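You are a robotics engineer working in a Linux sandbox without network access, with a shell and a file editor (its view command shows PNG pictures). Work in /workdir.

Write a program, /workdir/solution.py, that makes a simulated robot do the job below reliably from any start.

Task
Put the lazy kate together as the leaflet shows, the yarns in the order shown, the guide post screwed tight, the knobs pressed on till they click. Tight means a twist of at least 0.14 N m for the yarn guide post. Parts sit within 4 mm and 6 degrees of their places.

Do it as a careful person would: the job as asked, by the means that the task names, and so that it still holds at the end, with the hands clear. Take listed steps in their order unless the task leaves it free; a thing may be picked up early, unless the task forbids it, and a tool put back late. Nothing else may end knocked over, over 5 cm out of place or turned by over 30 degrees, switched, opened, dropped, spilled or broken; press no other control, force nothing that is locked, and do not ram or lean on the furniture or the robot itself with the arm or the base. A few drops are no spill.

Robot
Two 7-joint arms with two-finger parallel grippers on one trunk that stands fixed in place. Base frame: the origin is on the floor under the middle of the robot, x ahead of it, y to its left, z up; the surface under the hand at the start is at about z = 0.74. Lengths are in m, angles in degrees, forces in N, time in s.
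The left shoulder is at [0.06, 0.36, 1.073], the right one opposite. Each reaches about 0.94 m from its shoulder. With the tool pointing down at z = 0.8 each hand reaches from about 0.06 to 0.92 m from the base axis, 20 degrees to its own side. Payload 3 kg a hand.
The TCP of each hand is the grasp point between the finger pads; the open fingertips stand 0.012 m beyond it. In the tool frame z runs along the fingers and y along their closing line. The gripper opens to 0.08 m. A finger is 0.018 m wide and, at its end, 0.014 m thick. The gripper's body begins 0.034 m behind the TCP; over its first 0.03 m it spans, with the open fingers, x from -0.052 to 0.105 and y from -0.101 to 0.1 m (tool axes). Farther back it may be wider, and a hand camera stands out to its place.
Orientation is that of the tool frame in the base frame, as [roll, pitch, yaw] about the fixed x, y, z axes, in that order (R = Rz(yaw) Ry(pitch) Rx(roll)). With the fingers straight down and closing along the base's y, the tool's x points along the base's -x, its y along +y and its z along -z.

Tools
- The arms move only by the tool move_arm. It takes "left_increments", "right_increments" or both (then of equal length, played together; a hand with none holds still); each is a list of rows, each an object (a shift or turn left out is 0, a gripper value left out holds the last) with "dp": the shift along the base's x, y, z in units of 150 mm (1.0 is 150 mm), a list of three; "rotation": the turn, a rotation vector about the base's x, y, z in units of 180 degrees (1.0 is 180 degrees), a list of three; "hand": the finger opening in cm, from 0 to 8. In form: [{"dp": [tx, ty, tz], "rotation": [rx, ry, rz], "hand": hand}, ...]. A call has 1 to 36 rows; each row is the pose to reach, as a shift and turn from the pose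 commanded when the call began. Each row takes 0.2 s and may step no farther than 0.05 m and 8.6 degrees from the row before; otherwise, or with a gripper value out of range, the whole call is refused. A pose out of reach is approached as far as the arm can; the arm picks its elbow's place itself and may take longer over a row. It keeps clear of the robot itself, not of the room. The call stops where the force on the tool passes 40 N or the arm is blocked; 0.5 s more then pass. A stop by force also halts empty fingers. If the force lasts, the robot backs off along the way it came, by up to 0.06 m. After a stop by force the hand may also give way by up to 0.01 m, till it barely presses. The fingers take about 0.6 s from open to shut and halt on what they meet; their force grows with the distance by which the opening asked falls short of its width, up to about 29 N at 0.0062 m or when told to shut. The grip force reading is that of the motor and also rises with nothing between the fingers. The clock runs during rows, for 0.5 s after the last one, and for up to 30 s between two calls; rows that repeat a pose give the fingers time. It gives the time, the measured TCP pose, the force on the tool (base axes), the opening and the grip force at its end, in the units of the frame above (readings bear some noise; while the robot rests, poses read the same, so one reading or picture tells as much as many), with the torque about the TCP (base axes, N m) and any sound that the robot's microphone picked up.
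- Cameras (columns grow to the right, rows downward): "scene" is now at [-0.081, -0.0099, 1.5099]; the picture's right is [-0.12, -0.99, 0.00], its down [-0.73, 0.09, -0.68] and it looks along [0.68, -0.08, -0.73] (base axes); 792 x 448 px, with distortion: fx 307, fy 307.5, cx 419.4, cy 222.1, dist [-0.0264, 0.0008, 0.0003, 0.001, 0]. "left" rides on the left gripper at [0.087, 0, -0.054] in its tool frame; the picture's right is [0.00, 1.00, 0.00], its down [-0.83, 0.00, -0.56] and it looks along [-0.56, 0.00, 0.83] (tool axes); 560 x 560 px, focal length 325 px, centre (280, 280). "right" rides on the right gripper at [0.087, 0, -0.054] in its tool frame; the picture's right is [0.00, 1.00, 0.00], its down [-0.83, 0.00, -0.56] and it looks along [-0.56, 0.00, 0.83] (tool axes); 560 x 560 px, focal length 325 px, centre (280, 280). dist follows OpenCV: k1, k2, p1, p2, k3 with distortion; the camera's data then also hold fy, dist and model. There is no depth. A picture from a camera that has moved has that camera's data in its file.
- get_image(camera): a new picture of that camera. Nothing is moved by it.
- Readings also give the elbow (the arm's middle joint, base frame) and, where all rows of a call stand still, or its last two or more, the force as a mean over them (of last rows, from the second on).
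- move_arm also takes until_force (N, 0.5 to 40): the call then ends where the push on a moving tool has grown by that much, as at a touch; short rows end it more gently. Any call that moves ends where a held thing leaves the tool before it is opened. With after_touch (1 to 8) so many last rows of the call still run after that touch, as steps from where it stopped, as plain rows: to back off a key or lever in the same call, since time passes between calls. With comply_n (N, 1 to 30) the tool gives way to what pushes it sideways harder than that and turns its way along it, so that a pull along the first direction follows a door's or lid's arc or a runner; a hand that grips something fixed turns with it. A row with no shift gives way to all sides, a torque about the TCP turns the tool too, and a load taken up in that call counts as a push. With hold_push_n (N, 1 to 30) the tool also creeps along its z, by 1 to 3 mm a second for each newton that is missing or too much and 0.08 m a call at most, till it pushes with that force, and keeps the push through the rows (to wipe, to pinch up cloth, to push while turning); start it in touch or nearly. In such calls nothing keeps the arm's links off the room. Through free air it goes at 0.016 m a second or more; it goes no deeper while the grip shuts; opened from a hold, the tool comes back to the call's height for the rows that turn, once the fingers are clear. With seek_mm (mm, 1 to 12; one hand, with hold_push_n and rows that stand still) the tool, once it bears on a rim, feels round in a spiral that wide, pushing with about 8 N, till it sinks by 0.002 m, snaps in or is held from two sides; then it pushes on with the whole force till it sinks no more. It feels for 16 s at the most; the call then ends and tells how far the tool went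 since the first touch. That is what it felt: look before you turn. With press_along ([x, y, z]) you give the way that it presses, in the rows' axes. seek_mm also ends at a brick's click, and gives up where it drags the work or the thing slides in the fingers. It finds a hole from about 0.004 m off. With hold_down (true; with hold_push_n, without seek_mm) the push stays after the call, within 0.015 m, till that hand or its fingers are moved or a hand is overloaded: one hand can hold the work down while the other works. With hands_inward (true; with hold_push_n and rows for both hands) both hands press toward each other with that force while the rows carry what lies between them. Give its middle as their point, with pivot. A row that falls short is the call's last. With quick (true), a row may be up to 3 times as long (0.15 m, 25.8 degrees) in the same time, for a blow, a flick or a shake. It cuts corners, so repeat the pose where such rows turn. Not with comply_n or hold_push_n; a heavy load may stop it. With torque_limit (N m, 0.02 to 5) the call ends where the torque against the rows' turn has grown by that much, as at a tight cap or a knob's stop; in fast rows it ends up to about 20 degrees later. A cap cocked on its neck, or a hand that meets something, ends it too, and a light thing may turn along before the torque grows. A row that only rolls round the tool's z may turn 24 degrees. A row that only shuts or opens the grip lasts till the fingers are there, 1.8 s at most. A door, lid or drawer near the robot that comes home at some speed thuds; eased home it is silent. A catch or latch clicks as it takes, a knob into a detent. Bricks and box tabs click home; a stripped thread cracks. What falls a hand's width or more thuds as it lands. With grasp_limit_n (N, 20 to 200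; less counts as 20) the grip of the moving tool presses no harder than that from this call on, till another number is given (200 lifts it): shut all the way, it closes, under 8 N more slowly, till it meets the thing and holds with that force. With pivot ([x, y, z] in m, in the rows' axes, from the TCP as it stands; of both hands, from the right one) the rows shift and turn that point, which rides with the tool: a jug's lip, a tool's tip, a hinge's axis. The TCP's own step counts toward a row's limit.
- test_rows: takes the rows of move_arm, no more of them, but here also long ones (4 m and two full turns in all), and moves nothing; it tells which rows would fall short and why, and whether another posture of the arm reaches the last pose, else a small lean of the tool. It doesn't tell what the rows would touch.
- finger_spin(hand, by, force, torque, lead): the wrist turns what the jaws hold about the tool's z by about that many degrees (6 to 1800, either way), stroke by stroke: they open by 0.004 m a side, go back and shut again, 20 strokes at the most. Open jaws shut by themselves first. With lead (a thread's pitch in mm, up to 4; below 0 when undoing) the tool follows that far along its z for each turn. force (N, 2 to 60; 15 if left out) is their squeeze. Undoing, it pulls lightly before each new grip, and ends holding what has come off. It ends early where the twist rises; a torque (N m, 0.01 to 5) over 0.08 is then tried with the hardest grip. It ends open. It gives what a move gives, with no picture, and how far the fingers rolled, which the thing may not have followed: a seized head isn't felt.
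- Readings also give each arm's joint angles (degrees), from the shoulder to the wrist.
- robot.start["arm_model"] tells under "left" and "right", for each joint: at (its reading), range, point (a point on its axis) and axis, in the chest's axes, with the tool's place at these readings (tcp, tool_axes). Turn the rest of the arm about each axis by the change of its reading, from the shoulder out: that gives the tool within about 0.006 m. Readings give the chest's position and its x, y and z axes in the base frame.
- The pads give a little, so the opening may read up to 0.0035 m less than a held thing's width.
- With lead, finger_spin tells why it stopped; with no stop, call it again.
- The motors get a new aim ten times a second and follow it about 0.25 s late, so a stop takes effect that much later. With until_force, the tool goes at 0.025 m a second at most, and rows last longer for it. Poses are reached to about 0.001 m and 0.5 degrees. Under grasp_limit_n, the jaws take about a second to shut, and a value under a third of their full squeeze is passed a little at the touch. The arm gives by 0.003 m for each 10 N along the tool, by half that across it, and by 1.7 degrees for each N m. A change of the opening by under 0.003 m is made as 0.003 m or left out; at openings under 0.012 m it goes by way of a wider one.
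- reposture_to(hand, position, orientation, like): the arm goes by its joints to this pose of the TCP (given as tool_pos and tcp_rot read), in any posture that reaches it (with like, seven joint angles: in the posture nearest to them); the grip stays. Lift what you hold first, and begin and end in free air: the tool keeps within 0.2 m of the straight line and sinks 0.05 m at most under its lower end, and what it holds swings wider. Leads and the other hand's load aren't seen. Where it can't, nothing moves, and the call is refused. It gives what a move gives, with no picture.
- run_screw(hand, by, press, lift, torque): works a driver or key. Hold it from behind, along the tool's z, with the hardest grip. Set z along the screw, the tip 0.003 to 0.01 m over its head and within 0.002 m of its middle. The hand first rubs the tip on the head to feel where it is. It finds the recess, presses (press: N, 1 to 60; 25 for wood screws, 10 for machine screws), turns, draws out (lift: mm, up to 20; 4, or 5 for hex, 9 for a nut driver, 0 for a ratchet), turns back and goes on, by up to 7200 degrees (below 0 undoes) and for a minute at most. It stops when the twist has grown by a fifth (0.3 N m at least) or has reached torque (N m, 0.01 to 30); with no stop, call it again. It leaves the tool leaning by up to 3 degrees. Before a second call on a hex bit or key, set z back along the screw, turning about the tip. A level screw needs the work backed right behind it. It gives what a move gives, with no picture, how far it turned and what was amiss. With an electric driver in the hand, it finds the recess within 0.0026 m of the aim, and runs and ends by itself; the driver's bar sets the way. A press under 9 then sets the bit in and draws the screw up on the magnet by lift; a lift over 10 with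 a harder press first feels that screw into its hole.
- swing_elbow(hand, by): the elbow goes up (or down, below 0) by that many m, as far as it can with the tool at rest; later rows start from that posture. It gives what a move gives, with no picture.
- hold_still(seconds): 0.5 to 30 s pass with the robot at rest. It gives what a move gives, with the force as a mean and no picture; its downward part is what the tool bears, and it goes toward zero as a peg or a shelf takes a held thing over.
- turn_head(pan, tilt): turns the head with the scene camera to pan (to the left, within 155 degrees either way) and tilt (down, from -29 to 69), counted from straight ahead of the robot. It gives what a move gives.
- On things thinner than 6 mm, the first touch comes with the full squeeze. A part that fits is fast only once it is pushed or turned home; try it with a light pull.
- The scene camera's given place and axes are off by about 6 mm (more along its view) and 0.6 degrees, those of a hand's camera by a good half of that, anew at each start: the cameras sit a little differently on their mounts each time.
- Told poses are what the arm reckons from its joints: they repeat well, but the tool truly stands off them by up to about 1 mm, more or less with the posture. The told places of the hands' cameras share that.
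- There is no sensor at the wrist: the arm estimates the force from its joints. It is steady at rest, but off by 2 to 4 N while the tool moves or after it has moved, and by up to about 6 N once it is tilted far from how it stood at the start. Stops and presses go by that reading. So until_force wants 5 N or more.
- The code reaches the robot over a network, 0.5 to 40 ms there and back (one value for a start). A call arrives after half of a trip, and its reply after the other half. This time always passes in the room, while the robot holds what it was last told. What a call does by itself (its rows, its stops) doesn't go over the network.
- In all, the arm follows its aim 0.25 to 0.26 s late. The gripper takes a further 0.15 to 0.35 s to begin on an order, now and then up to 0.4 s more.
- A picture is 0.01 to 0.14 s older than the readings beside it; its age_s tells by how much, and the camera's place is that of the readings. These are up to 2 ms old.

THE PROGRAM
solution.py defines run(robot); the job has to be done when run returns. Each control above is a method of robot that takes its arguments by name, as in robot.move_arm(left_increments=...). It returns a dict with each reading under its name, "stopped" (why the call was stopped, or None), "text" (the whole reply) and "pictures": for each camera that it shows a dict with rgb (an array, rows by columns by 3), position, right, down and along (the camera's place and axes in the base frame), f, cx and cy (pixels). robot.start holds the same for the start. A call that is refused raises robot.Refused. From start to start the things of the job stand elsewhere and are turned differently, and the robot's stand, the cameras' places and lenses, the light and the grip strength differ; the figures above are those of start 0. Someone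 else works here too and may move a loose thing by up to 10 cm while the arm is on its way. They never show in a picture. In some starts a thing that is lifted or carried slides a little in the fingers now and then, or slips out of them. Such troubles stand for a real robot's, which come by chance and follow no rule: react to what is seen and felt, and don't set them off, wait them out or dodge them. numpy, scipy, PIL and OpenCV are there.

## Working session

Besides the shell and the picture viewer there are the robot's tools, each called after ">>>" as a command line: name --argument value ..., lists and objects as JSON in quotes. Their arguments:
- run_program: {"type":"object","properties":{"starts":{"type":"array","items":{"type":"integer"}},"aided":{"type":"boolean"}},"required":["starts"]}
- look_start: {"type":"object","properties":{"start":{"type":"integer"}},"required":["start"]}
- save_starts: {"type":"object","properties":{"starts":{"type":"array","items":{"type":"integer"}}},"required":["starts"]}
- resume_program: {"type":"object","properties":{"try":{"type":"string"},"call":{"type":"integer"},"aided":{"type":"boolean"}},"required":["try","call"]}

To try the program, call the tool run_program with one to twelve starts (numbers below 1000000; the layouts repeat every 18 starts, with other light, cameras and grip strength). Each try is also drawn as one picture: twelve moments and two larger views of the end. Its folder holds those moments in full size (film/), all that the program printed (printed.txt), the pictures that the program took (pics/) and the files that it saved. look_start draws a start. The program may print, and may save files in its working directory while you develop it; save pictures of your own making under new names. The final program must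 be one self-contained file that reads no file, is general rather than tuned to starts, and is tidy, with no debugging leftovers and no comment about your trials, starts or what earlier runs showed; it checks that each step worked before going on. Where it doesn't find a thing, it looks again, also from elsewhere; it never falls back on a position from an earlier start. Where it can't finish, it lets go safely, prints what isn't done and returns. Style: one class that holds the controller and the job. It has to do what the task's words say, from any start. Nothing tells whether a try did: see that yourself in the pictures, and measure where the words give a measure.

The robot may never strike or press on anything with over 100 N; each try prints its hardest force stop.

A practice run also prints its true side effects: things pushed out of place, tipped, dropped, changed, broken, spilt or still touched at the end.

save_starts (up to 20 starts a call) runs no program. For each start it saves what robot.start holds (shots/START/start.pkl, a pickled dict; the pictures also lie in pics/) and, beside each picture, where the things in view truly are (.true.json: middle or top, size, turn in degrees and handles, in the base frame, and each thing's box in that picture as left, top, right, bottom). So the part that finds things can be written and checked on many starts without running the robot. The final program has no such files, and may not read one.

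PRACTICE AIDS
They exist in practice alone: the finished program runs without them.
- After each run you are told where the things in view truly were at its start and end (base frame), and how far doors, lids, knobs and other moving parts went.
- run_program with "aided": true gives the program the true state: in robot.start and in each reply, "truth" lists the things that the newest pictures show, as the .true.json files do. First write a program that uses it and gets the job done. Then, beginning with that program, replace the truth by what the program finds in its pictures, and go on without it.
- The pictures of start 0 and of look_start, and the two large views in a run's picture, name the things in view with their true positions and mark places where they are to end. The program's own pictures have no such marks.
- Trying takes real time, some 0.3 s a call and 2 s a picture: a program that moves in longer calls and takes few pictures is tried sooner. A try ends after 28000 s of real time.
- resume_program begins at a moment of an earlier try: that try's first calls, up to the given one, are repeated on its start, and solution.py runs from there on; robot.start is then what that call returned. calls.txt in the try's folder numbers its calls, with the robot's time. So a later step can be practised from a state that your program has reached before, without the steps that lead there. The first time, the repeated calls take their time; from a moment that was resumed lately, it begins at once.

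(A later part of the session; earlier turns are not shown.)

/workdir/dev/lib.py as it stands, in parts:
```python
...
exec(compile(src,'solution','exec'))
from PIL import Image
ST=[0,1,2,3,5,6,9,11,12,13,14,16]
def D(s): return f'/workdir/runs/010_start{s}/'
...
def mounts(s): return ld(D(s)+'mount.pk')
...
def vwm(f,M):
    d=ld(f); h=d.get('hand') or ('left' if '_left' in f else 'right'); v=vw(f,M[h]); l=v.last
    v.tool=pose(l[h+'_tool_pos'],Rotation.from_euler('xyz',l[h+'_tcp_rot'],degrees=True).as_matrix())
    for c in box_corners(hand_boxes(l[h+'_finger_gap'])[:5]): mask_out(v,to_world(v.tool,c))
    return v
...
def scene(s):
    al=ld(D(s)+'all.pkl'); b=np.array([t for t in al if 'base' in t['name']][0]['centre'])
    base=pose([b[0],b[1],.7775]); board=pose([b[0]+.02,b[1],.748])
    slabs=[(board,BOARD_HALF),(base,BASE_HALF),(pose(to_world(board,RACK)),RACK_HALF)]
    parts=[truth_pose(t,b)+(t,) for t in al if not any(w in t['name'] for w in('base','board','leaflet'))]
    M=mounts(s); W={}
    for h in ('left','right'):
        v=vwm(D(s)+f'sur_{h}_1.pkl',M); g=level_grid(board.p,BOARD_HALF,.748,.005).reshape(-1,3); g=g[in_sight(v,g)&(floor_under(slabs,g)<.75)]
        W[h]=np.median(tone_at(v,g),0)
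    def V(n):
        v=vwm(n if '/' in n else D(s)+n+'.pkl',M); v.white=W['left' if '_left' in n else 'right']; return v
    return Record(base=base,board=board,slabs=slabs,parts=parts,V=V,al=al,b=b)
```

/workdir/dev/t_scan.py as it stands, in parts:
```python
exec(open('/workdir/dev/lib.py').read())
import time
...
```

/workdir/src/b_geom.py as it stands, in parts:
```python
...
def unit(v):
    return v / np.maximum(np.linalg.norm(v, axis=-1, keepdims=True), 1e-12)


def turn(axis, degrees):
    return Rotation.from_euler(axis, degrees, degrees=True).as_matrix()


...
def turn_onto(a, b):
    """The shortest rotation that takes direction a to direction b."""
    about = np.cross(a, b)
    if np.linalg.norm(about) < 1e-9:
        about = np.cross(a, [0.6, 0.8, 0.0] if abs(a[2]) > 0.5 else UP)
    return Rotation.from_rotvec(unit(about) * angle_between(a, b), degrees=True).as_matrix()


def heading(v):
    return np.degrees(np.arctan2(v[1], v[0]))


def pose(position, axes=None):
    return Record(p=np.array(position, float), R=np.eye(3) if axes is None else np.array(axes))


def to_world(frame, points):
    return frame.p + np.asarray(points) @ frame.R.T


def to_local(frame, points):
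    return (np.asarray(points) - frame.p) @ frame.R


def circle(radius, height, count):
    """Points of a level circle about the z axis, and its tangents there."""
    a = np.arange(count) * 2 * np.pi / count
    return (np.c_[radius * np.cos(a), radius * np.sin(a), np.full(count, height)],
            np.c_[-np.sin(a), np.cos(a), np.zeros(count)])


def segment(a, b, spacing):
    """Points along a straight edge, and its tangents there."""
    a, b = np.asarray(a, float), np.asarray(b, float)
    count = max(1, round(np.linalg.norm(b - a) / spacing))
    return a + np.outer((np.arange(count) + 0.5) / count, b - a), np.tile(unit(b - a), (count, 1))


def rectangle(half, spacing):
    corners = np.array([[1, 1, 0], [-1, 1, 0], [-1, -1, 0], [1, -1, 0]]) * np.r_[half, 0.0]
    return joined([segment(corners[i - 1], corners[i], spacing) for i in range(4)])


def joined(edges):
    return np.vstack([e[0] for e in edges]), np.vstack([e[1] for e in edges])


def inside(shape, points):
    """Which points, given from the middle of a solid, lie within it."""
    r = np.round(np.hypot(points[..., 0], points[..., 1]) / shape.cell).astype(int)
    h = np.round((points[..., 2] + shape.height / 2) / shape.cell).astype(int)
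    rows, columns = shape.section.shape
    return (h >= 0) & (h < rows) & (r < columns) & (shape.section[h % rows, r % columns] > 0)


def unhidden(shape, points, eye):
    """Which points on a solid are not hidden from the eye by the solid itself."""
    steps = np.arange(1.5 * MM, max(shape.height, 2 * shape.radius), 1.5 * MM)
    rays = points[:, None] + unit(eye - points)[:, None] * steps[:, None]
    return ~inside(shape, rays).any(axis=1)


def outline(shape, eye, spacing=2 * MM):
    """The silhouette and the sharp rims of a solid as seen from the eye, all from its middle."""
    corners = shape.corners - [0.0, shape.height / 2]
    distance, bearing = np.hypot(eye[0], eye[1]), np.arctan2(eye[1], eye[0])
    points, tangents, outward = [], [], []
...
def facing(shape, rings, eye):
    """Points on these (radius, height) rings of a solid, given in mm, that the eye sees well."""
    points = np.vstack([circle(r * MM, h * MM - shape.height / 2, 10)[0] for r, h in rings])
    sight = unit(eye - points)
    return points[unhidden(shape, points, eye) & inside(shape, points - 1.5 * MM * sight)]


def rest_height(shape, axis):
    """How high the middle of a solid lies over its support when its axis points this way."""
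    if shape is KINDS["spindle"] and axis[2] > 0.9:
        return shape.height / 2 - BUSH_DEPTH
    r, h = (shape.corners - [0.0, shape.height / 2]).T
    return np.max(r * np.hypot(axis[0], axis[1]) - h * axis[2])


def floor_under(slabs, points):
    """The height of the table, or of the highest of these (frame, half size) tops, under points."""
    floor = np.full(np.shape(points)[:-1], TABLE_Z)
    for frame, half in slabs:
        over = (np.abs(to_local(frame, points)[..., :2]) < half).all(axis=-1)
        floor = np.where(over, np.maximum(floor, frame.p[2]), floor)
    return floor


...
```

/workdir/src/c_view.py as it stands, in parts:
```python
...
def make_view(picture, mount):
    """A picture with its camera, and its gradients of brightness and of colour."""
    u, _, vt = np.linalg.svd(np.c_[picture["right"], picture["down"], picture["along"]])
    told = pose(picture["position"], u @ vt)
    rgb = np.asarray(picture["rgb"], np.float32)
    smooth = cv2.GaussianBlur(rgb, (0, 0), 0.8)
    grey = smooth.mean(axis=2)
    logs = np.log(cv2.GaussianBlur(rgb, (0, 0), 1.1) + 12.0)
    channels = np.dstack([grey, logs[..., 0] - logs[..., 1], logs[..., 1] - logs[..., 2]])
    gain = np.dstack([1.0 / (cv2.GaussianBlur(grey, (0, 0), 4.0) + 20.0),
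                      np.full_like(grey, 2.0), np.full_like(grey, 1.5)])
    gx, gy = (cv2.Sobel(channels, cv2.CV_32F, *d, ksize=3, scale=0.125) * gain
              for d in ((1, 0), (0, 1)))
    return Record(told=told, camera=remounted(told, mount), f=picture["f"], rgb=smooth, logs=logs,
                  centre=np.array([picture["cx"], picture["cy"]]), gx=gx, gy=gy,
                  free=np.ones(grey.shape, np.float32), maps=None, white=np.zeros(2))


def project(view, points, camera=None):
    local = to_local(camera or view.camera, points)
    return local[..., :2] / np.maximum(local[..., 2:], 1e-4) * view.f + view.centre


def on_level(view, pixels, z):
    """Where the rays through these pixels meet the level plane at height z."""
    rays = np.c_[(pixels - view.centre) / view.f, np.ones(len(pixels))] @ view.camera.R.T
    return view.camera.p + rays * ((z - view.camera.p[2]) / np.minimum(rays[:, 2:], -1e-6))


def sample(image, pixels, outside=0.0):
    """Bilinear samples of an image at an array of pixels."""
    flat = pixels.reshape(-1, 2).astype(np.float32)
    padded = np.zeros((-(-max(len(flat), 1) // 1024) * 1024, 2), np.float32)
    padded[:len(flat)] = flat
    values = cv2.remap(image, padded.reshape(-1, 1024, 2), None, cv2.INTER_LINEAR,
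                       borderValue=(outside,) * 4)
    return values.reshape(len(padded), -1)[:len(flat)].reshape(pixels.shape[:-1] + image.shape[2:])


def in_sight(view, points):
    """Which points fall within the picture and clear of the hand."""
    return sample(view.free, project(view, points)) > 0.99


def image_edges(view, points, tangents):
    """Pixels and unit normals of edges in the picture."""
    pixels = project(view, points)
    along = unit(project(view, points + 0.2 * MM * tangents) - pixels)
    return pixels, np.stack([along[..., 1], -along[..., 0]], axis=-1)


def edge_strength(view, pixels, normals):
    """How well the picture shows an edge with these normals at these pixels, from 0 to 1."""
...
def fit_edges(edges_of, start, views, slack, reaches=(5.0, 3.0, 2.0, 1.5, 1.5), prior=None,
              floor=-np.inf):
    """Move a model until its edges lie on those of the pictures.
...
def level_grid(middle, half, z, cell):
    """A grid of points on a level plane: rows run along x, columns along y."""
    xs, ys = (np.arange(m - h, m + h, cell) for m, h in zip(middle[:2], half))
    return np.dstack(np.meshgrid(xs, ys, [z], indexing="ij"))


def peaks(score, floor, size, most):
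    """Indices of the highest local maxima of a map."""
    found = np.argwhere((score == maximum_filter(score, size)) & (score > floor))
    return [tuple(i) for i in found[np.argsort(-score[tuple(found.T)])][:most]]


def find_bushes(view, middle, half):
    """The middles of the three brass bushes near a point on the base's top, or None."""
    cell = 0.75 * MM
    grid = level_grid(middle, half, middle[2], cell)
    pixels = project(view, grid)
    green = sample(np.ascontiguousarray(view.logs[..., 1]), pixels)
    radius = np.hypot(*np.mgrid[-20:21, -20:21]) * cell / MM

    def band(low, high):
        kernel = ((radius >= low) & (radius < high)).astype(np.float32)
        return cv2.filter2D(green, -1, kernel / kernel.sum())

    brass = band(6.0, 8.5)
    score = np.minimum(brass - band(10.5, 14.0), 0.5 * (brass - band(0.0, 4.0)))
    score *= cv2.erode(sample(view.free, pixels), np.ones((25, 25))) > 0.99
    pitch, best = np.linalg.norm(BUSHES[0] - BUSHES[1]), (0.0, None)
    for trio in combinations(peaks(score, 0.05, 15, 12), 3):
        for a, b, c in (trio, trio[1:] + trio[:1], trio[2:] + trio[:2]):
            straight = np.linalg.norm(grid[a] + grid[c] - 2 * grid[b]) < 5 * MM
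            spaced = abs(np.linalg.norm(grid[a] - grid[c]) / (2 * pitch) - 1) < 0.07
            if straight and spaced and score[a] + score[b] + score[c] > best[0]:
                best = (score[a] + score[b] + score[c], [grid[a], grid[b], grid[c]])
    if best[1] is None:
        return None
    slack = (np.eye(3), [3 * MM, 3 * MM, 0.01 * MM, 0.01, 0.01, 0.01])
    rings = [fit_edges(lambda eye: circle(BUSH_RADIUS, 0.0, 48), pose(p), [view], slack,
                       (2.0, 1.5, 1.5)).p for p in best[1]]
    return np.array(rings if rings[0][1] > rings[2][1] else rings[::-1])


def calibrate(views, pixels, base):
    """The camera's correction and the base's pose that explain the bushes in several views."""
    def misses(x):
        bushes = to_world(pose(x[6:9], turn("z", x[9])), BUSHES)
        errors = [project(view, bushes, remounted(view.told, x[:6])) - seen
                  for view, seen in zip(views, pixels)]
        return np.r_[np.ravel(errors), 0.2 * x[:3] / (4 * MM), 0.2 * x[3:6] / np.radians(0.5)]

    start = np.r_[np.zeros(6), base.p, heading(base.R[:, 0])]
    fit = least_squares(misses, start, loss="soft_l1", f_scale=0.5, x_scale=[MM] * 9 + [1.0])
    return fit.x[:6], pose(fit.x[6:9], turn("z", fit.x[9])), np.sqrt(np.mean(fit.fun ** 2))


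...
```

View /workdir/dev/o.png

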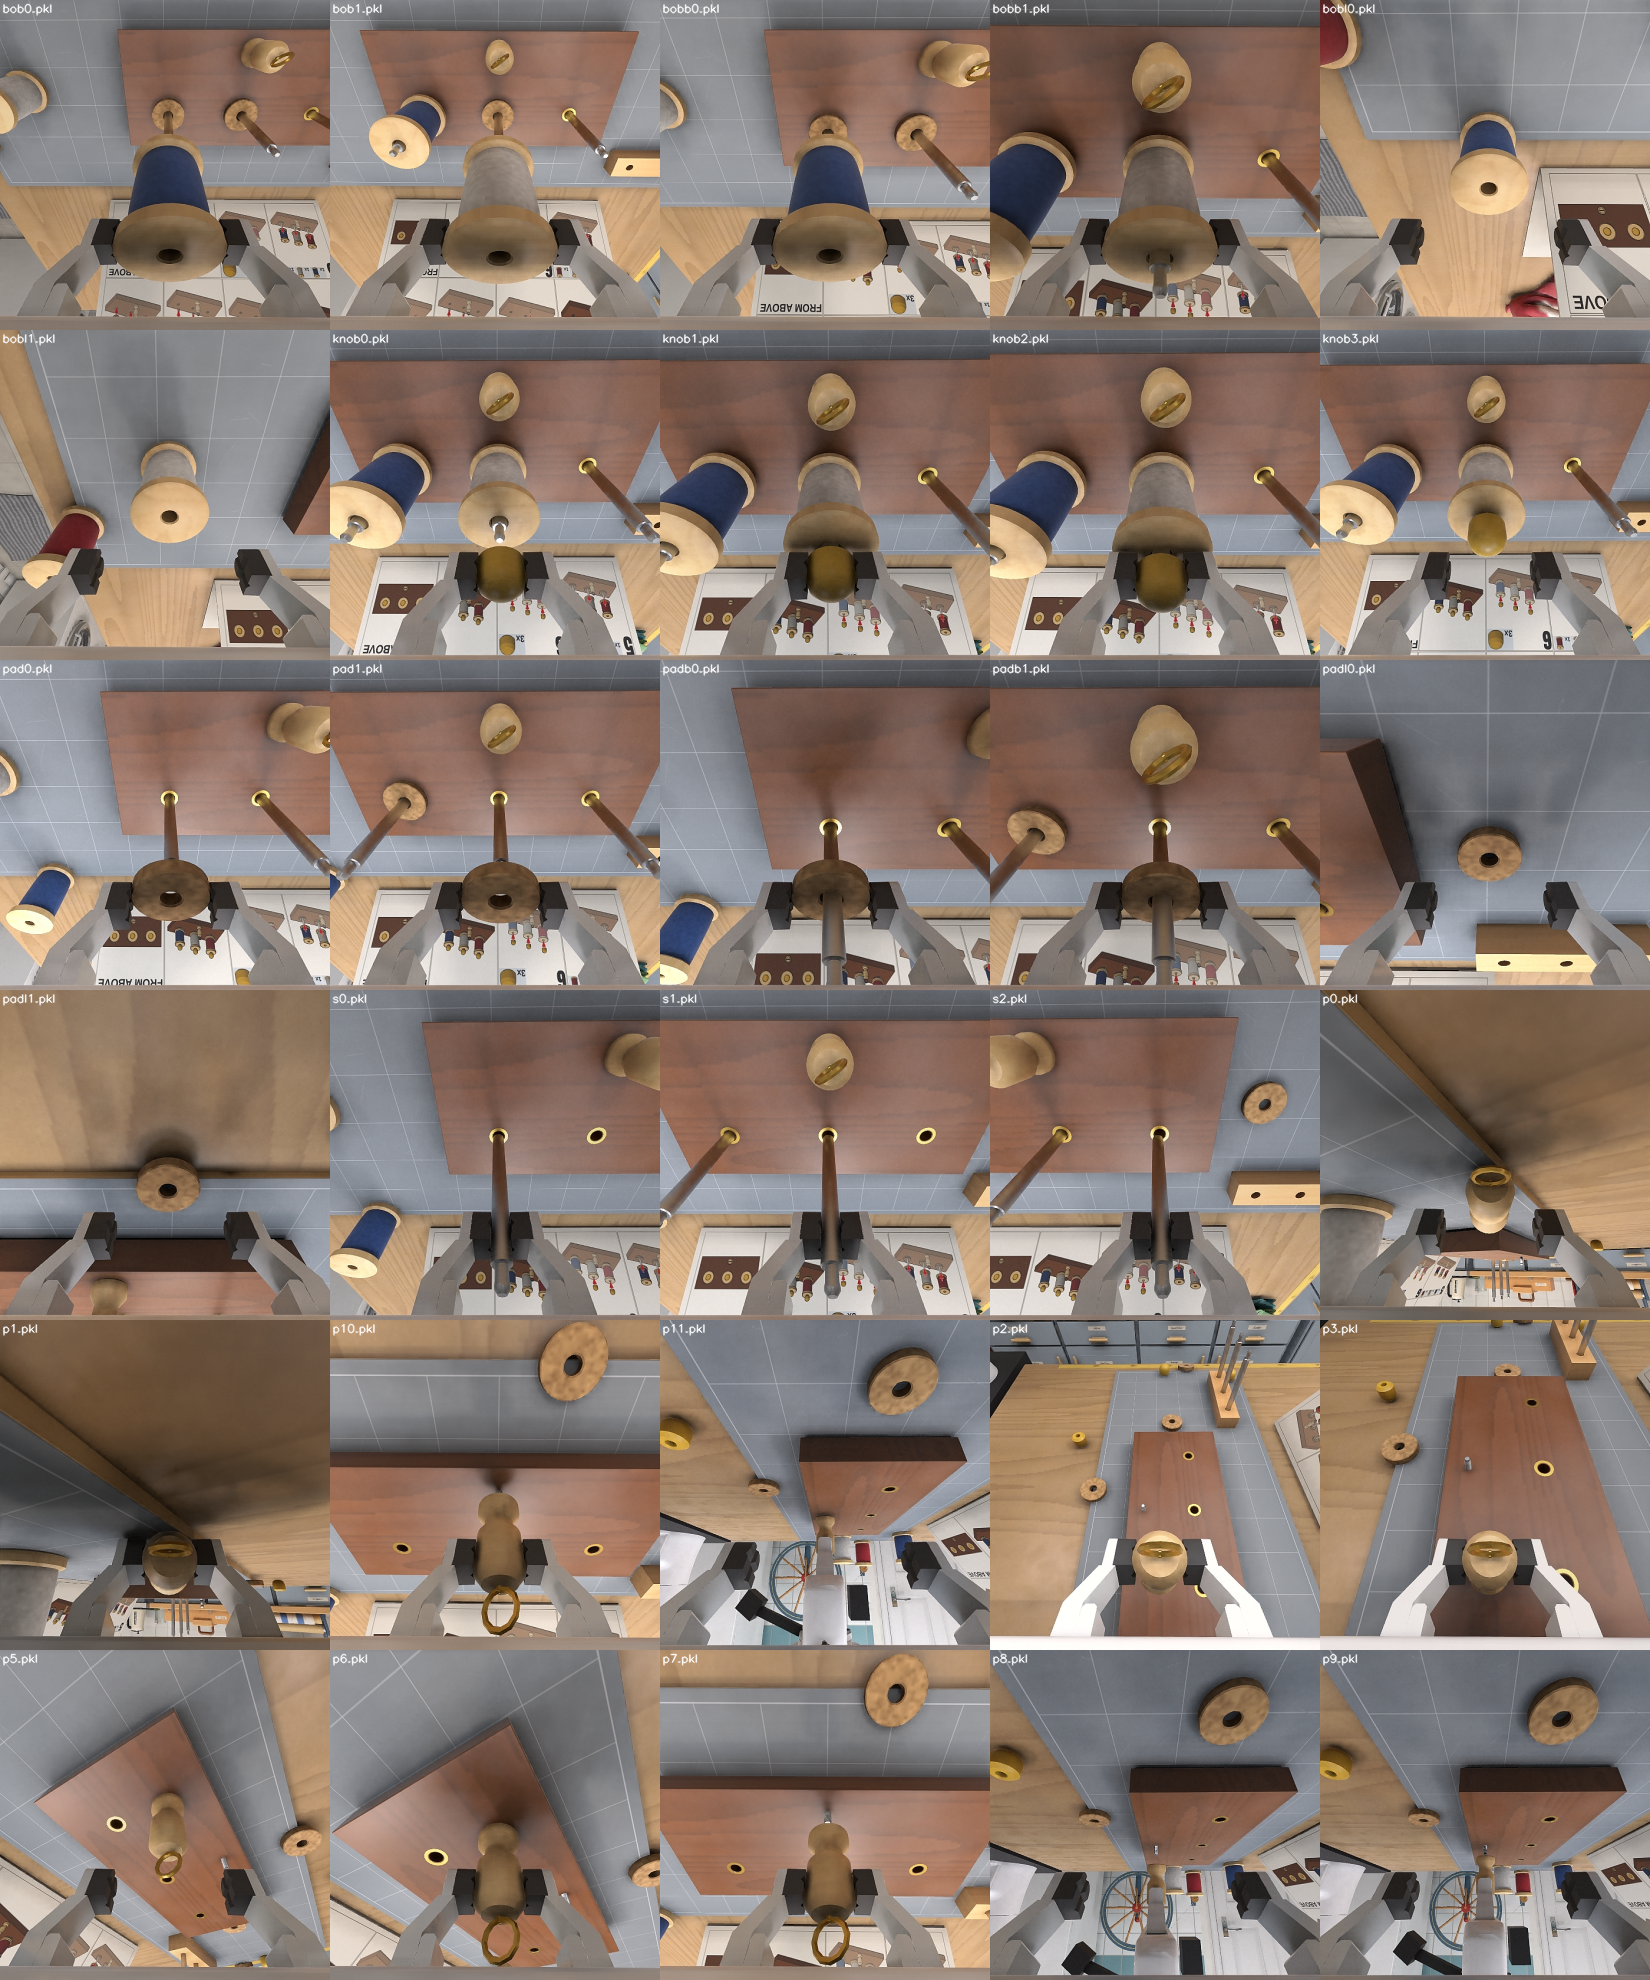

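```bash
cd /workdir; cat > src/a_head.py <<'E'
"""Assemble a lazy kate: guide post, spindles, cork pads, yarn bobbins and end knobs.

Each hand camera is calibrated on the brass bushes of the base. All loose parts are solids of
revolution, and are measured by fitting their outlines to the edges in the pictures, on the table
as well as in the fingers. Lengths are in m and angles in degrees unless a name says otherwise.
"""
from itertools import combinations, islice, product
from types import SimpleNamespace as Record

import cv2
import numpy as np
from scipy.ndimage import maximum_filter
from scipy.optimize import least_squares
from scipy.spatial.transform import Rotation

MM = 0.001
UP = np.array([0.0, 0.0, 1.0])
TABLE_Z = 0.74

# ---------------------------------------------------------------------------- the kit
# Base, board and leaflet have their origins in the middle of their faces. x leads away from the
# stud, away from the robot and up the page; y leads to the left.
BASE_HALF = np.array([70.0, 150.0]) * MM
BASE_HEIGHT = 29.5 * MM
BUSHES = np.array([[22.0, 95.0, 0.0], [22.0, 0.0, 0.0], [22.0, -95.0, 0.0]]) * MM
BUSH_RADIUS = 9 * MM
BUSH_DEPTH = 22 * MM
STUD = np.array([-48.0, 0.0, 0.0]) * MM
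BOARD_HALF = np.array([155.0, 400.0]) * MM
BOARD_HEIGHT = 8 * MM
RACK_HALF = np.array([18.0, 80.0]) * MM
RACK_SLOTS = np.array([[90.0, 215.0, 26.0], [90.0, 270.0, 26.0], [90.0, 325.0, 26.0]]) * MM
LEAFLET_HALF = np.array([150.0, 210.0]) * MM
LEAFLET_SLOPE = 60.0
LEAFLET_YARNS = np.array([[-66.0, -29.0, 0.0], [-71.0, -52.5, 0.0], [-76.0, -76.0, 0.0]]) * MM
EYELET = Record(height=65.5 * MM, radius=7.8 * MM, wire=1.3 * MM)


def solid(name, profile, length, width, grip, **facts):
    """A kind of part, from the (radius, height) corners of its outline, listed from its foot.

    length is from foot to top, width is what the fingers span, and grip is the height at which
    they take it from the top and from the side; all are given in mm. rests are the ways its axis
    may point at rest. tone is its colour (see tone_at) on the (radius, height) rings in skin.
    crease is the least bend of its outline that shows as an edge, and slant is how far from its
    axis the fingers may point while it is put in its place.
    """
    corners = np.array(profile, float) * MM
    run = np.roll(corners, -1, axis=0) - corners
    normals = np.c_[run[:, 1], -run[:, 0]] / np.linalg.norm(run, axis=1)[:, None]
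    cell = 0.25 * MM
    size = np.ceil(corners.max(axis=0) / cell).astype(int) + 1
    section = np.zeros((size[1], size[0]), np.uint8)
    cv2.fillPoly(section, [np.round(corners / cell).astype(np.int32)], 1)
    return Record(name=name, corners=corners, normals=normals, section=section, cell=cell,
                  radius=corners[:, 0].max(), height=corners[:, 1].max(), length=length * MM,
                  width=width * MM, grip=np.array(grip) * MM, **facts)


def leaning(lean, step, span=360):
    """Directions that lean so far from the vertical, in steps round the compass."""
    a, b = np.radians(lean), np.radians(np.arange(0, span, step))
    return list(np.c_[np.sin(a) * np.cos(b), np.sin(a) * np.sin(b), np.full(len(b), np.cos(a))])


POST = solid("guide post",
             [(3, 0), (13.8, 0), (13.8, 7.8), (9.2, 13.8), (9.2, 19.6), (13, 25.6), (13, 49.8),
              (8.4, 55), (0, 55), (0, 12), (3, 12)],
             length=55, width=26, grip=(44, 37), count=1, reversible=False, slant=12, crease=60,
             rests=[UP] + leaning(90, 12), tone=(0.21, 0.36),
             skin=[(14.3, 4), (9.7, 17), (13.5, 30), (13.5, 45), (7, 55.5)])
SPINDLE = solid("spindle",
                [(0, 0), (4, 0), (5, 1), (5, 115), (3.4, 116), (2.7, 116), (2.7, 122.5),
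                 (3.6, 124.6), (2.2, 127), (0, 127)],
                length=127, width=10, grip=(100, 85), count=3, reversible=False, slant=80,
                crease=60, rests=[UP] + leaning(90, 4, 180), tone=None, skin=[])
PAD = solid("cork pad", [(5.6, 0), (21, 0), (21, 6.5), (5.6, 6.5)],
            length=9, width=42, grip=(13, 9), count=3, reversible=True, slant=32, crease=60,
            rests=[UP] + leaning(18, 90), tone=(0.28, 0.41), skin=[(14, -0.5), (14, 7)])
BOBBIN = solid("bobbin",
               [(5.5, 0), (28, 0), (28, 7.3), (23.6, 7.3), (23.6, 69.5), (28, 69.5), (28, 76.8),
                (5.5, 76.8)],
               length=80, width=56, grip=(73, 75), count=3, reversible=True, slant=32, crease=60,
               rests=[UP] + leaning(13, 90) + leaning(90, 12, 180), tone=(0.20, 0.34),
               skin=[(17, -0.5), (28.5, 3.6), (28.5, 73), (17, 77.3)])
KNOB = solid("knob",
             [(4, 0), (8.4, 0), (12.1, 2.8), (12.1, 13.8), (10.6, 18), (8.3, 20.5), (3.2, 22.3),
              (0, 22.3), (0, 13), (4, 13)],
             length=22.3, width=24.5, grip=(13.5, 10.5), count=3, reversible=False, slant=32,
             crease=30, rests=[UP, -UP] + leaning(90, 45), tone=(0.25, 0.84),
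             skin=[(7, -0.5), (12.6, 8), (7, 21.7)])


def seat(shape, name, index, place, foot, mouth, entry):
    """A part's place on the base.

    foot is the height in mm of its foot there, mouth that at which its foot meets the stud, bush
    or spindle, and entry is how far past the mouth it is sure to be on its way home.
    """
    return Record(shape=shape, name=name, index=index, entry=entry * MM, travel=(mouth - foot) * MM,
                  middle=place + UP * (foot * MM + shape.length / 2), mouth=place + UP * mouth * MM)


SEATS = [seat(POST, "guide post", None, STUD, 0, 14, 6)] + [
    seat(shape, f"{side} {shape.name}", index, BUSHES[index], *heights)
    for shape, heights in ((SPINDLE, (-22, 0, 8)), (PAD, (0, 105, 18)), (BOBBIN, (9, 105, 30)),
                           (KNOB, (94, 105, 3)))
    for index, side in ((2, "right"), (1, "middle"), (0, "left"))]
E
python3 - <<'E'
p='/workdir/src/b_geom.py'; s=open(p).read()
i=s.index('def rest_height'); j=s.index('def floor_under')
s=s[:i]+'''def eyelet_outline(eye):
    """The silhouette of the post's eyelet, which lies in the post's plane y = 0."""
    ring, along = (e @ turn("x", 90) for e in circle(EYELET.radius, 0.0, 32))
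    ring = ring + UP * (EYELET.height - POST.length / 2)
    across = EYELET.wire * unit(np.cross(along, eye - ring))
    return joined([(ring + across, along), (ring - across, along)])


def surface(part):
    """Points spread over the outside of a part."""
    shape = part.shape
    heights = np.linspace(0.0, shape.height, int(shape.height / (6 * MM)) + 2)
    rows = shape.section[np.minimum(np.round(heights / shape.cell).astype(int), len(shape.section) - 1)]
    radii = (rows * np.arange(rows.shape[1])).max(axis=1) * shape.cell
    rings = [(r, (h / shape.height - 0.5) * shape.length) for r, h in zip(radii, heights)]
    if shape is POST:
        rings += [(r * MM, EYELET.height - shape.length / 2 + h * MM) for r, h in ((9, 0), (4, 9))]
    return to_world(part, np.vstack([circle(r, h, 6 + int(r / MM))[0] for r, h in rings]))


def drop_of(shape, axis):
    """How far a solid reaches below its middle when its axis points this way."""
    r, h = (shape.corners - [0.0, shape.height / 2]).T
    return np.max(r * np.hypot(axis[0], axis[1]) - h * axis[2] * shape.length / shape.height)


def rest_height(shape, axis):
    """The height of a solid's middle over its support; an upright spindle stands in a hole."""
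    return drop_of(shape, axis) - (BUSH_DEPTH if shape is SPINDLE and axis[2] > 0.9 else 0.0)


'''+s[j:]
s=s.replace('''def circle(radius''','''def compose(frame, inner):
    return pose(to_world(frame, inner.p), frame.R @ inner.R)


def relative(frame, outer):
    return pose(to_local(frame, outer.p), frame.R.T @ outer.R)


def shifted(frame, by):
    return pose(frame.p + by, frame.R)


def placed(shape, frame, **facts):
    """A part of some kind at a pose; the pose is that of its middle, with z along its axis."""
    return Record(shape=shape, p=frame.p, R=frame.R, **facts)


def circle(radius''',1)
s=s.replace('''def joined(edges):
    return np.vstack([e[0] for e in edges]), np.vstack([e[1] for e in edges])
''','''def joined(edges):
    return np.vstack([e[0] for e in edges]), np.vstack([e[1] for e in edges])


def moved(edges, by):
    return edges[0] + by, edges[1]


def base_edges(spacing):
    rings = [moved(circle(BUSH_RADIUS, 0.0, round(0.2 / spacing)), bush) for bush in BUSHES]
    return joined(rings + [moved(rectangle(BASE_HALF, spacing), -0.7 * MM * UP)])


def board_edges(spacing):
    return joined([rectangle(BOARD_HALF, spacing),
                   moved(rectangle(RACK_HALF, spacing / 2), RACK_SLOTS[1])])


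def leaflet_edges(spacing):
    rules = [((-0.14, y, 0), (0.122, y, 0)) for y in (-0.1, 0.0, 0.1)]
    rules += [((x, -0.2, 0), (x, 0.2, 0)) for x in (-0.009, 0.122)]
    return joined([rectangle(LEAFLET_HALF, spacing)] + [segment(*r, 2 * spacing) for r in rules])
''')
open(p,'w').write(s)
p='/workdir/src/c_view.py'; s=open(p).read()
i=s.index('def find_bushes'); j=s.index('def calibrate')
s=s[:i]+s[j:]
s=s.replace("    logs = np.log(cv2.GaussianBlur(rgb, (0, 0), 1.1) + 12.0)","    logs = np.log(cv2.GaussianBlur(rgb, (0, 0), 1.1) + 12.0)").replace("rgb=smooth, logs=logs,","rgb=smooth,")
i=s.index('def on_level'); j=s.index('def sample')
s=s[:i]+s[j:]
open(p,'w').write(s)
E
cat > src/d_find.py <<'E'


# ---------------------------------------------------------------------------- finding things
def edge_maps(view):
    """Edge strength by direction, widened by a pixel; what is hidden counts as undecided."""
    if view.maps is None:
        pixels = np.dstack(np.meshgrid(*map(np.arange, view.free.shape[::-1])))
        view.maps = [cv2.dilate(edge_strength(view, pixels, np.float32([np.cos(a), np.sin(a)])),
                                np.ones((3, 3))) for a in np.arange(8) * np.pi / 8]
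    return np.pad(np.where(view.free > 0, view.maps, 0.25), ((0, 0), (1, 1), (1, 1)),
                  constant_values=0.25)


def match(view, maps, points, tangents, places):
    """The mean edge strength of a model that is shifted to each of several nearby places."""
    normals = image_edges(view, places.mean(axis=0) + points, tangents)[1]
    direction = np.round(np.arctan2(normals[:, 1], normals[:, 0]) * 8 / np.pi).astype(int) % 8
    local = np.float32(to_local(view.camera, places))[:, None] + np.float32(points @ view.camera.R)
    scale = view.f / np.maximum(local[..., 2], 1e-4)
    u, v = (np.clip(local[..., i] * scale + (view.centre[i] + 1.5), 0, maps.shape[2 - i] - 1)
            for i in (0, 1))
    return maps[direction, v.astype(int), u.astype(int)].mean(axis=1)


def search_grid(view, middle, half):
    """A level grid about a point that is fine enough for this picture, and its tiles."""
    cell = 2.3 * np.linalg.norm(view.camera.p - middle) / view.f
    grid = level_grid(middle, half, middle[2], cell)
    corners = product(range(0, grid.shape[0], 50), range(0, grid.shape[1], 50))
    return grid, cell, [np.s_[i:i + 50, j:j + 50] for i, j in corners]


def find_flat(view, edges, guess, half, yaws):
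    """The pose of a flat model, shifted level and turned from a guess, that suits the picture."""
    maps, (grid, _, tiles) = edge_maps(view), search_grid(view, guess.p, half)
    best = (-1.0, None)
    for yaw, tile in product(yaws, tiles):
        axes, places = turn("z", yaw) @ guess.R, grid[tile].reshape(-1, 3)
        scores = match(view, maps, *(e @ axes.T for e in edges(15 * MM)), places)
        if scores.max() > best[0]:
            best = (scores.max(), pose(places[scores.argmax()], axes))
    return fit_flat([view], edges, best[1], 5 * MM)


def fit_flat(views, edges, start, give):
    slack = (np.eye(3), [give, give, give, 0.05, 0.05, 2.0])
    return fit_edges(lambda eye, model=edges(4 * MM): model, start, views, slack)


def fit_bush(views, middle):
    slack = (np.eye(3), [2 * MM, 2 * MM, 0.2 * MM, 0.01, 0.01, 0.01])
    return fit_edges(lambda eye: circle(BUSH_RADIUS, 0.0, 48), pose(middle), views, slack,
                     (2.0, 1.5, 1.5))


def tone_at(view, points):
    """The colour at these points as log red/green and log green/blue, against the grey board."""
    logs = np.log(sample(view.rgb, project(view, points)) + 1.0)
    return logs[..., :2] - logs[..., 1:] - view.white


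def likeness(view, shape, points):
    """From 0 to 1, how well the colours at these points suit a kind of part."""
    miss = (tone_at(view, points) - shape.tone) / [0.07, 0.04 + 0.16 * shape.tone[1]]
    return np.exp(-0.5 * (miss ** 2).sum(axis=-1))


def seen_skin(part, rings, view):
    points = to_world(part, facing(part.shape, rings, to_local(part, view.camera.p)))
    return points[in_sight(view, points)]


def read_yarns(view, leaflet):
    """The colours of the yarns in the leaflet's picture of the finished kate, or None."""
    patch = level_grid((0, 0), (4 * MM, 3 * MM), 0.0, MM).reshape(-1, 3)
    points = to_world(leaflet, LEAFLET_YARNS[:, None] + patch)
    tones = np.median(tone_at(view, points), axis=1)
    distinct = min(np.linalg.norm(a - b) for a, b in combinations(tones, 2)) > 0.25
    return tones if distinct and in_sight(view, points).all() else None


def yarn_of(bobbin, views, yarns):
    """Which of the leaflet's yarns is on a bobbin; None if too little of it shows."""
    rings = [(24.1, h) for h in range(14, 66, 6)]
    tones = np.vstack([tone_at(view, seen_skin(bobbin, rings, view)) for view in views])
    if len(tones) < 8:
        return None
    return int(np.linalg.norm(yarns - np.median(tones, axis=0), axis=1).argmin())


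def scan(view, shape, middle, half, slabs, most):
    """The poses at rest around a point in which a kind of part suits the picture best."""
    maps, (grid, cell, tiles) = edge_maps(view), search_grid(view, middle, half)
    grid[..., 2] = floor_under(slabs, grid)
    scores = np.zeros((len(shape.rests),) + grid.shape[:2])
    for tile, (axis, score) in product(tiles, zip(shape.rests, scores)):
        axes, lift = turn_onto(UP, axis), rest_height(shape, axis)
        places = grid[tile] + lift * UP
        eye = (view.camera.p - places.mean(axis=(0, 1))) @ axes
        weight = in_sight(view, places).astype(float)
        if weight.any() and shape.skin:
            skin = facing(shape, shape.skin, eye) @ axes.T
            skin = skin[::len(skin) // 8 + 1]
            weight *= likeness(view, shape, places[:, :, None] + skin).mean(axis=2)
        worth = weight > 0.25
        if worth.any():
            points, tangents = (e @ axes.T for e in outline(shape, eye, 4 * MM))
            keep = points[:, 2] > -lift - MM
            score[tile][worth] = (match(view, maps, points[keep], tangents[keep], places[worth])
                                  * weight[worth] ** 0.3)
    spots = peaks(scores.max(axis=0), 0.3, int(20 * MM / cell) | 1, most)
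    axes = [shape.rests[scores[:, i, j].argmax()] for i, j in spots]
    return [pose(grid[spot] + rest_height(shape, axis) * UP, turn_onto(UP, axis))
            for spot, axis in zip(spots, axes)]


def fit_part(shape, start, views, slack, **options):
    """Fit a part's outline, and judge the colour within it."""
    fit = fit_edges(lambda eye: outline(shape, eye), start, views, slack, **options)
    part = placed(shape, fit, score=fit.score, colour=1.0, yarn=None)
    if shape.skin:
        colours = np.concatenate([likeness(view, shape, seen_skin(part, shape.skin, view))
                                  for view in views])
        part.colour = colours.sum() / max(len(colours), 1)
    return part


def fit_eyelet(post, views):
    """The post's axes, turned about its own axis so that x lies in the plane of the eyelet."""
    slack = (post.R, [0.2 * MM, 0.2 * MM, 0.5 * MM, 0.2, 0.2, 10.0])
    fits = [fit_edges(eyelet_outline, pose(post.p, post.R @ turn("z", spin)), views, slack,
                      (4.0, 2.0, 1.5)) for spin in range(0, 180, 10)]
    x = max(fits, key=lambda fit: fit.score).R[:, 0]
    return post.R @ turn("z", heading(x @ post.R))
E
python3 - <<'E'
p='/workdir/dev/lib.py'; s=open(p).read()
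s=s.replace("from PIL import Image","from PIL import Image\nKINDS=dict(post=POST,spindle=SPINDLE,pad=PAD,bobbin=BOBBIN,knob=KNOB)")
s=s.replace("to_world(board,RACK)","to_world(board,RACK_SLOTS[1])")
open(p,'w').write(s)
E
cat > dev/t_flat.py <<'E'
exec(open('/workdir/dev/lib.py').read())
import time
Z=np.zeros(6)
for s in map(int,sys.argv[1:]):
  S=scene(s); M=mounts(s); t0=time.time()
  v=vwm(D(s)+'first.pkl',{'right':Z,'left':Z})
  b=find_flat(v,base_edges,pose([.62,-.05,.7775]),[.2,.25],range(-30,31,3))
  print(s,'first',((b.p-S.base.p)*1000).round(1),round(heading(b.R[:,0]),1),round(b.score,2),b.count,f'{time.time()-t0:.1f}s')
  for h in('right','left'):
    vs=[];px=[];sc=[]
    for k in range(6):
        v=vwm(D(s)+f'cal_{h}_{k}.pkl',{'right':Z,'left':Z})
        f=find_flat(v,base_edges,b,[.025,.025],range(-3,4))
        r=[fit_bush([v],q) for q in to_world(f,BUSHES)]; sc.append((round(float(f.score),2),round(float(min(x.score for x in r)),2)))
        vs.append(v); px.append(project(v,np.array([x.p for x in r])))
    m,bp,rms=calibrate(vs,px,b)
    print('  ',h,round(rms,2),((m-M[h])*1000).round(1),((bp.p-S.base.p)*1000).round(1),sc)
  t0=time.time(); v=S.V('sur_right_0'); v2=S.V('sur_right_1')
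  bd=find_flat(v,board_edges,pose([bp.p[0],bp.p[1],bp.p[2]-BASE_HEIGHT]),[.12,.12],range(-6,7)); 
  print('   board',((bd.p-S.board.p)*1000).round(1),round(heading(bd.R[:,0]),1),round(bd.score,2),f'{time.time()-t0:.1f}s')
  t0=time.time(); v=S.V('leaf'); t=[t for t in S.al if 'leaf' in t['name']][0]
  lf=find_flat(v,leaflet_edges,pose([bd.p[0]+.27,bd.p[1],.874],turn('y',-LEAFLET_SLOPE)),[.08,.18],range(-12,13,2))
  print('   leaf',((lf.p-t['centre'])*1000).round(0),round(heading(lf.R[:,0])-t['yaw']-90,1),round(lf.score,2),f'{time.time()-t0:.1f}s',read_yarns(v,lf).round(2).tolist())
E
OMP_NUM_THREADS=1 python3 dev/t_flat.py 0 1 2 3 5 6 > /tmp/o1 & OMP_NUM_THREADS=1 python3 dev/t_flat.py 9 11 12 13 14 16 > /tmp/o2; wait; cat /tmp/o1 /tmp/o2
```

```text
0 first [-2.9 -7.5 -2.3] -0.4 0.75 365 1.5s
   right 0.25 [-0.  -0.   0.1 -0.1  0.1  0. ] [ 0.5 -0.9  0.7] [(0.74, 0.63), (0.76, 0.7), (0.78, 0.78), (0.7, 0.57), (0.77, 0.78), (0.76, 0.67)]
   left 0.27 [-0.1  0.7 -0.5  2.6  0.8  2.9] [ 0.2 -0.9 -0.6] [(0.71, 0.58), (0.74, 0.63), (0.75, 0.7), (0.69, 0.48), (0.7, 0.64), (0.7, 0.66)]
   board [-1.4 -0.4 -0.6] 0.5 0.61 0.6s
   leaf [-22.  -1.   2.] 0.6 0.59 0.4s [[0.72, 0.07], [0.08, 0.11], [-0.05, -0.25]]
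1 first [-2.2 -4.2  0. ] 0.1 0.76 370 1.4s
   right 0.09 [-0.  -0.   0.  -0.   0.1  0.2] [0.1 0.5 0.3] [(0.76, 0.61), (0.79, 0.7), (0.8, 0.79), (0.79, 0.81), (0.8, 0.8), (0.77, 0.66)]
   left 0.15 [ 0.1  0.1  0.   0.3 -0.4  0.1] [-0.   1.  -0.2] [(0.7, 0.63), (0.7, 0.62), (0.75, 0.71), (0.73, 0.72), (0.76, 0.73), (0.72, 0.71)]
   board [-0.1  0.6 -0.8] 0.2 0.65 0.6s
   leaf [-22.   1.   3.] -0.1 0.58 0.4s [[0.73, 0.04], [0.07, 0.12], [-0.11, -0.25]]
2 first [-1.5 -2.6  0.1] -0.3 0.68 370 1.4s
   right 0.14 [ 0.1  0.7 -0.3  2.5 -0.7 -3.5] [ 0.  -1.3 -0.1] [(0.64, 0.54), (0.64, 0.64), (0.71, 0.62), (0.69, 0.63), (0.67, 0.59), (0.6, 0.6)]
   left 0.27 [-1.3  0.1 -0.2  1.1  6.  -3.3] [ 0.7 -1.3  0.3] [(0.7, 0.62), (0.78, 0.67), (0.78, 0.77), (0.78, 0.77), (0.78, 0.78), (0.73, 0.72)]
   board [ 0.6 -1.2 -1.3] -0.3 0.63 0.6s
   leaf [-21.   1.   2.] -0.5 0.54 0.5s [[0.65, 0.07], [0.07, 0.11], [-0.05, -0.23]]
3 first [-3.3  1.4 -6.1] -0.1 0.72 370 1.6s
   right 0.38 [ 0.  -0.   0.1 -0.1 -0.2  0.4] [-0.7  0.2  0. ] [(0.68, 0.67), (0.69, 0.73), (0.76, 0.8), (0.8, 0.81), (0.77, 0.81), (0.73, 0.66)]
   left 1.67 [ 1.5 -0.4 -7.4  1.4 -6.8 26. ] [ 1.5 -2.6 -0.8] [(0.34, 0.08), (0.33, 0.1), (0.75, 0.7), (0.26, 0.07), (0.27, 0.24), (0.25, 0.19)]
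   board [-1.2 -1.6 -1.7] 0.0 0.67 0.6s
   leaf [-24.   1.   0.] -0.4 0.61 0.5s [[0.67, 0.03], [0.07, 0.12], [-0.08, -0.23]]
5 first [-1.3 -1.8  0.8] -0.1 0.78 370 1.6s
   right 0.31 [-0.   0.  -0.   0.1  0.1 -0.4] [-1.5 -0.2 -0.5] [(0.79, 0.72), (0.79, 0.73), (0.83, 0.82), (0.82, 0.83), (0.82, 0.84), (0.81, 0.79)]
   left 0.17 [-0.   0.1  0.1  0.4  0.1  0.3] [-1.6 -1.9 -0.7] [(0.67, 0.52), (0.69, 0.67), (0.71, 0.67), (0.74, 0.7), (0.73, 0.7), (0.65, 0.69)]
   board [-1.3 -0.2 -1.6] -0.3 0.68 0.6s
   leaf [-23.  -1.   1.] -0.1 0.59 0.5s [[0.75, -0.03], [0.05, 0.08], [-0.13, -0.32]]
6 first [-1.6  3.3 -4.6] -0.1 0.79 370 1.8s
   right 0.16 [ 0.1  0.   0.1  0.2 -0.2  0.8] [-0.7  0.2 -0.6] [(0.7, 0.65), (0.72, 0.79), (0.8, 0.85), (0.82, 0.86), (0.8, 0.86), (0.7, 0.72)]
   left 0.13 [ 0.  -0.   0.  -0.1 -0.2  0.6] [-1.5 -0.  -0.3] [(0.75, 0.6), (0.79, 0.67), (0.82, 0.85), (0.82, 0.84), (0.8, 0.86), (0.74, 0.82)]
   board [-0.   0.2 -1.6] -0.2 0.69 0.6s
   leaf [-21.   1.   1.] -0.2 0.61 0.5s [[0.68, 0.03], [0.07, 0.11], [-0.08, -0.24]]
9 first [-1.9 -3.2 -0.6] 0.1 0.75 370 1.5s
   right 0.13 [-0.4  0.3 -0.2  1.1  1.7 -3.7] [-0.7  0.1  0.6] [(0.7, 0.57), (0.79, 0.73), (0.81, 0.82), (0.79, 0.82), (0.81, 0.83), (0.77, 0.66)]
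   left 0.17 [ 0.2  0.2 -0.   0.7 -0.9  4.4] [-0.7 -0.3  0. ] [(0.72, 0.55), (0.74, 0.65), (0.75, 0.68), (0.74, 0.7), (0.74, 0.69), (0.65, 0.66)]
   board [-0.  -0.4 -0.7] -0.2 0.65 0.6s
   leaf [-22.  -0.   3.] -0.4 0.6 0.4s [[0.65, -0.02], [0.03, 0.06], [-0.13, -0.3]]
11 first [-3.9 -7.7  2.6] -0.7 0.75 370 1.3s
   right 0.29 [-0.   0.1  0.   0.3  0.1  0.1] [-0.4 -0.9  0.6] [(0.7, 0.62), (0.75, 0.65), (0.73, 0.74), (0.61, 0.77), (0.74, 0.79), (0.7, 0.63)]
   left 0.5 [-0.3 -0.2 -0.4 -1.2  1.1 -2. ] [-1.  -0.6  0.4] [(0.65, 0.56), (0.71, 0.66), (0.71, 0.64), (0.69, 0.64), (0.69, 0.63), (0.64, 0.63)]
   board [ 0.6 -3.5  0.1] 0.0 0.6 0.6s
   leaf [-23.   1.   3.] -0.4 0.6 0.5s [[0.62, -0.06], [0.0, 0.03], [-0.16, -0.33]]
12 first [ 1.5 -4.5 -2.3] -0.0 0.76 351 1.6s
   right 0.14 [ 0.  -0.1  0.  -0.2 -0.1  0.5] [-0.6  0.6 -0.2] [(0.78, 0.59), (0.78, 0.67), (0.79, 0.79), (0.77, 0.8), (0.77, 0.79), (0.77, 0.64)]
   left 0.15 [-0.  -0.   0.1 -0.   0.   0.2] [-1.2  0.4  0. ] [(0.72, 0.57), (0.74, 0.65), (0.79, 0.75), (0.62, 0.7), (0.75, 0.76), (0.64, 0.76)]
   board [-0.2  0.3 -1.8] -0.1 0.65 0.6s
   leaf [-22.   2.   2.] -0.4 0.59 0.5s [[0.69, 0.04], [0.08, 0.11], [-0.04, -0.21]]
13 first [ 3.1 -0.3 -2.8] -0.1 0.72 370 1.6s
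   right 0.17 [ 0.1  0.1 -0.   0.2 -0.3  0.1] [0.6 0.3 0.2] [(0.73, 0.56), (0.76, 0.68), (0.77, 0.76), (0.79, 0.77), (0.78, 0.78), (0.72, 0.69)]
   left 0.31 [ 0.1  0.1  0.   0.2 -0.3 -0. ] [-0.2  0.8 -0.4] [(0.62, 0.52), (0.75, 0.67), (0.77, 0.75), (0.73, 0.74), (0.75, 0.79), (0.61, 0.73)]
   board [ 0.8  1.  -0.6] 0.0 0.69 0.6s
   leaf [-22.   0.   2.] 0.5 0.61 0.5s [[0.67, 0.02], [0.05, 0.1], [-0.11, -0.27]]
14 first [-4.8  5.2  5.7] 0.1 0.78 370 1.6s
   right 0.23 [ 0.1  0.  -0.5 -0.1 -0.2  3.8] [-0.2  0.   0.6] [(0.72, 0.55), (0.7, 0.73), (0.78, 0.77), (0.75, 0.78), (0.8, 0.8), (0.78, 0.64)]
   left 0.19 [-0.   0.1 -0.   0.3  0.1  0.5] [-1.7 -1.8  0.1] [(0.69, 0.66), (0.77, 0.67), (0.8, 0.78), (0.77, 0.77), (0.79, 0.8), (0.74, 0.7)]
   board [-0.6  0.  -0.9] 0.6 0.66 0.6s
   leaf [-23.   1.   3.] 1.0 0.57 0.5s [[0.67, 0.02], [0.05, 0.08], [-0.11, -0.29]]
16 first [-4.9 -2.9  2.3] 0.2 0.76 370 1.6s
   right 0.3 [ 0.4  0.  -0.3 -0.2 -2.2  9.3] [-0.9 -0.7 -0.1] [(0.69, 0.59), (0.76, 0.68), (0.78, 0.78), (0.76, 0.77), (0.76, 0.76), (0.69, 0.65)]
   left 0.2 [ 0.9  0.4 -0.3  1.2 -3.6  1. ] [-0.7 -1.  -0.6] [(0.64, 0.53), (0.7, 0.64), (0.71, 0.62), (0.7, 0.6), (0.71, 0.6), (0.59, 0.62)]
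   board [-2.6 -0.8 -1.7] 0.4 0.66 0.6s
   leaf [-24.  -1.  -0.] 0.4 0.59 0.5s [[0.68, -0.01], [0.04, 0.07], [-0.13, -0.32]]
```

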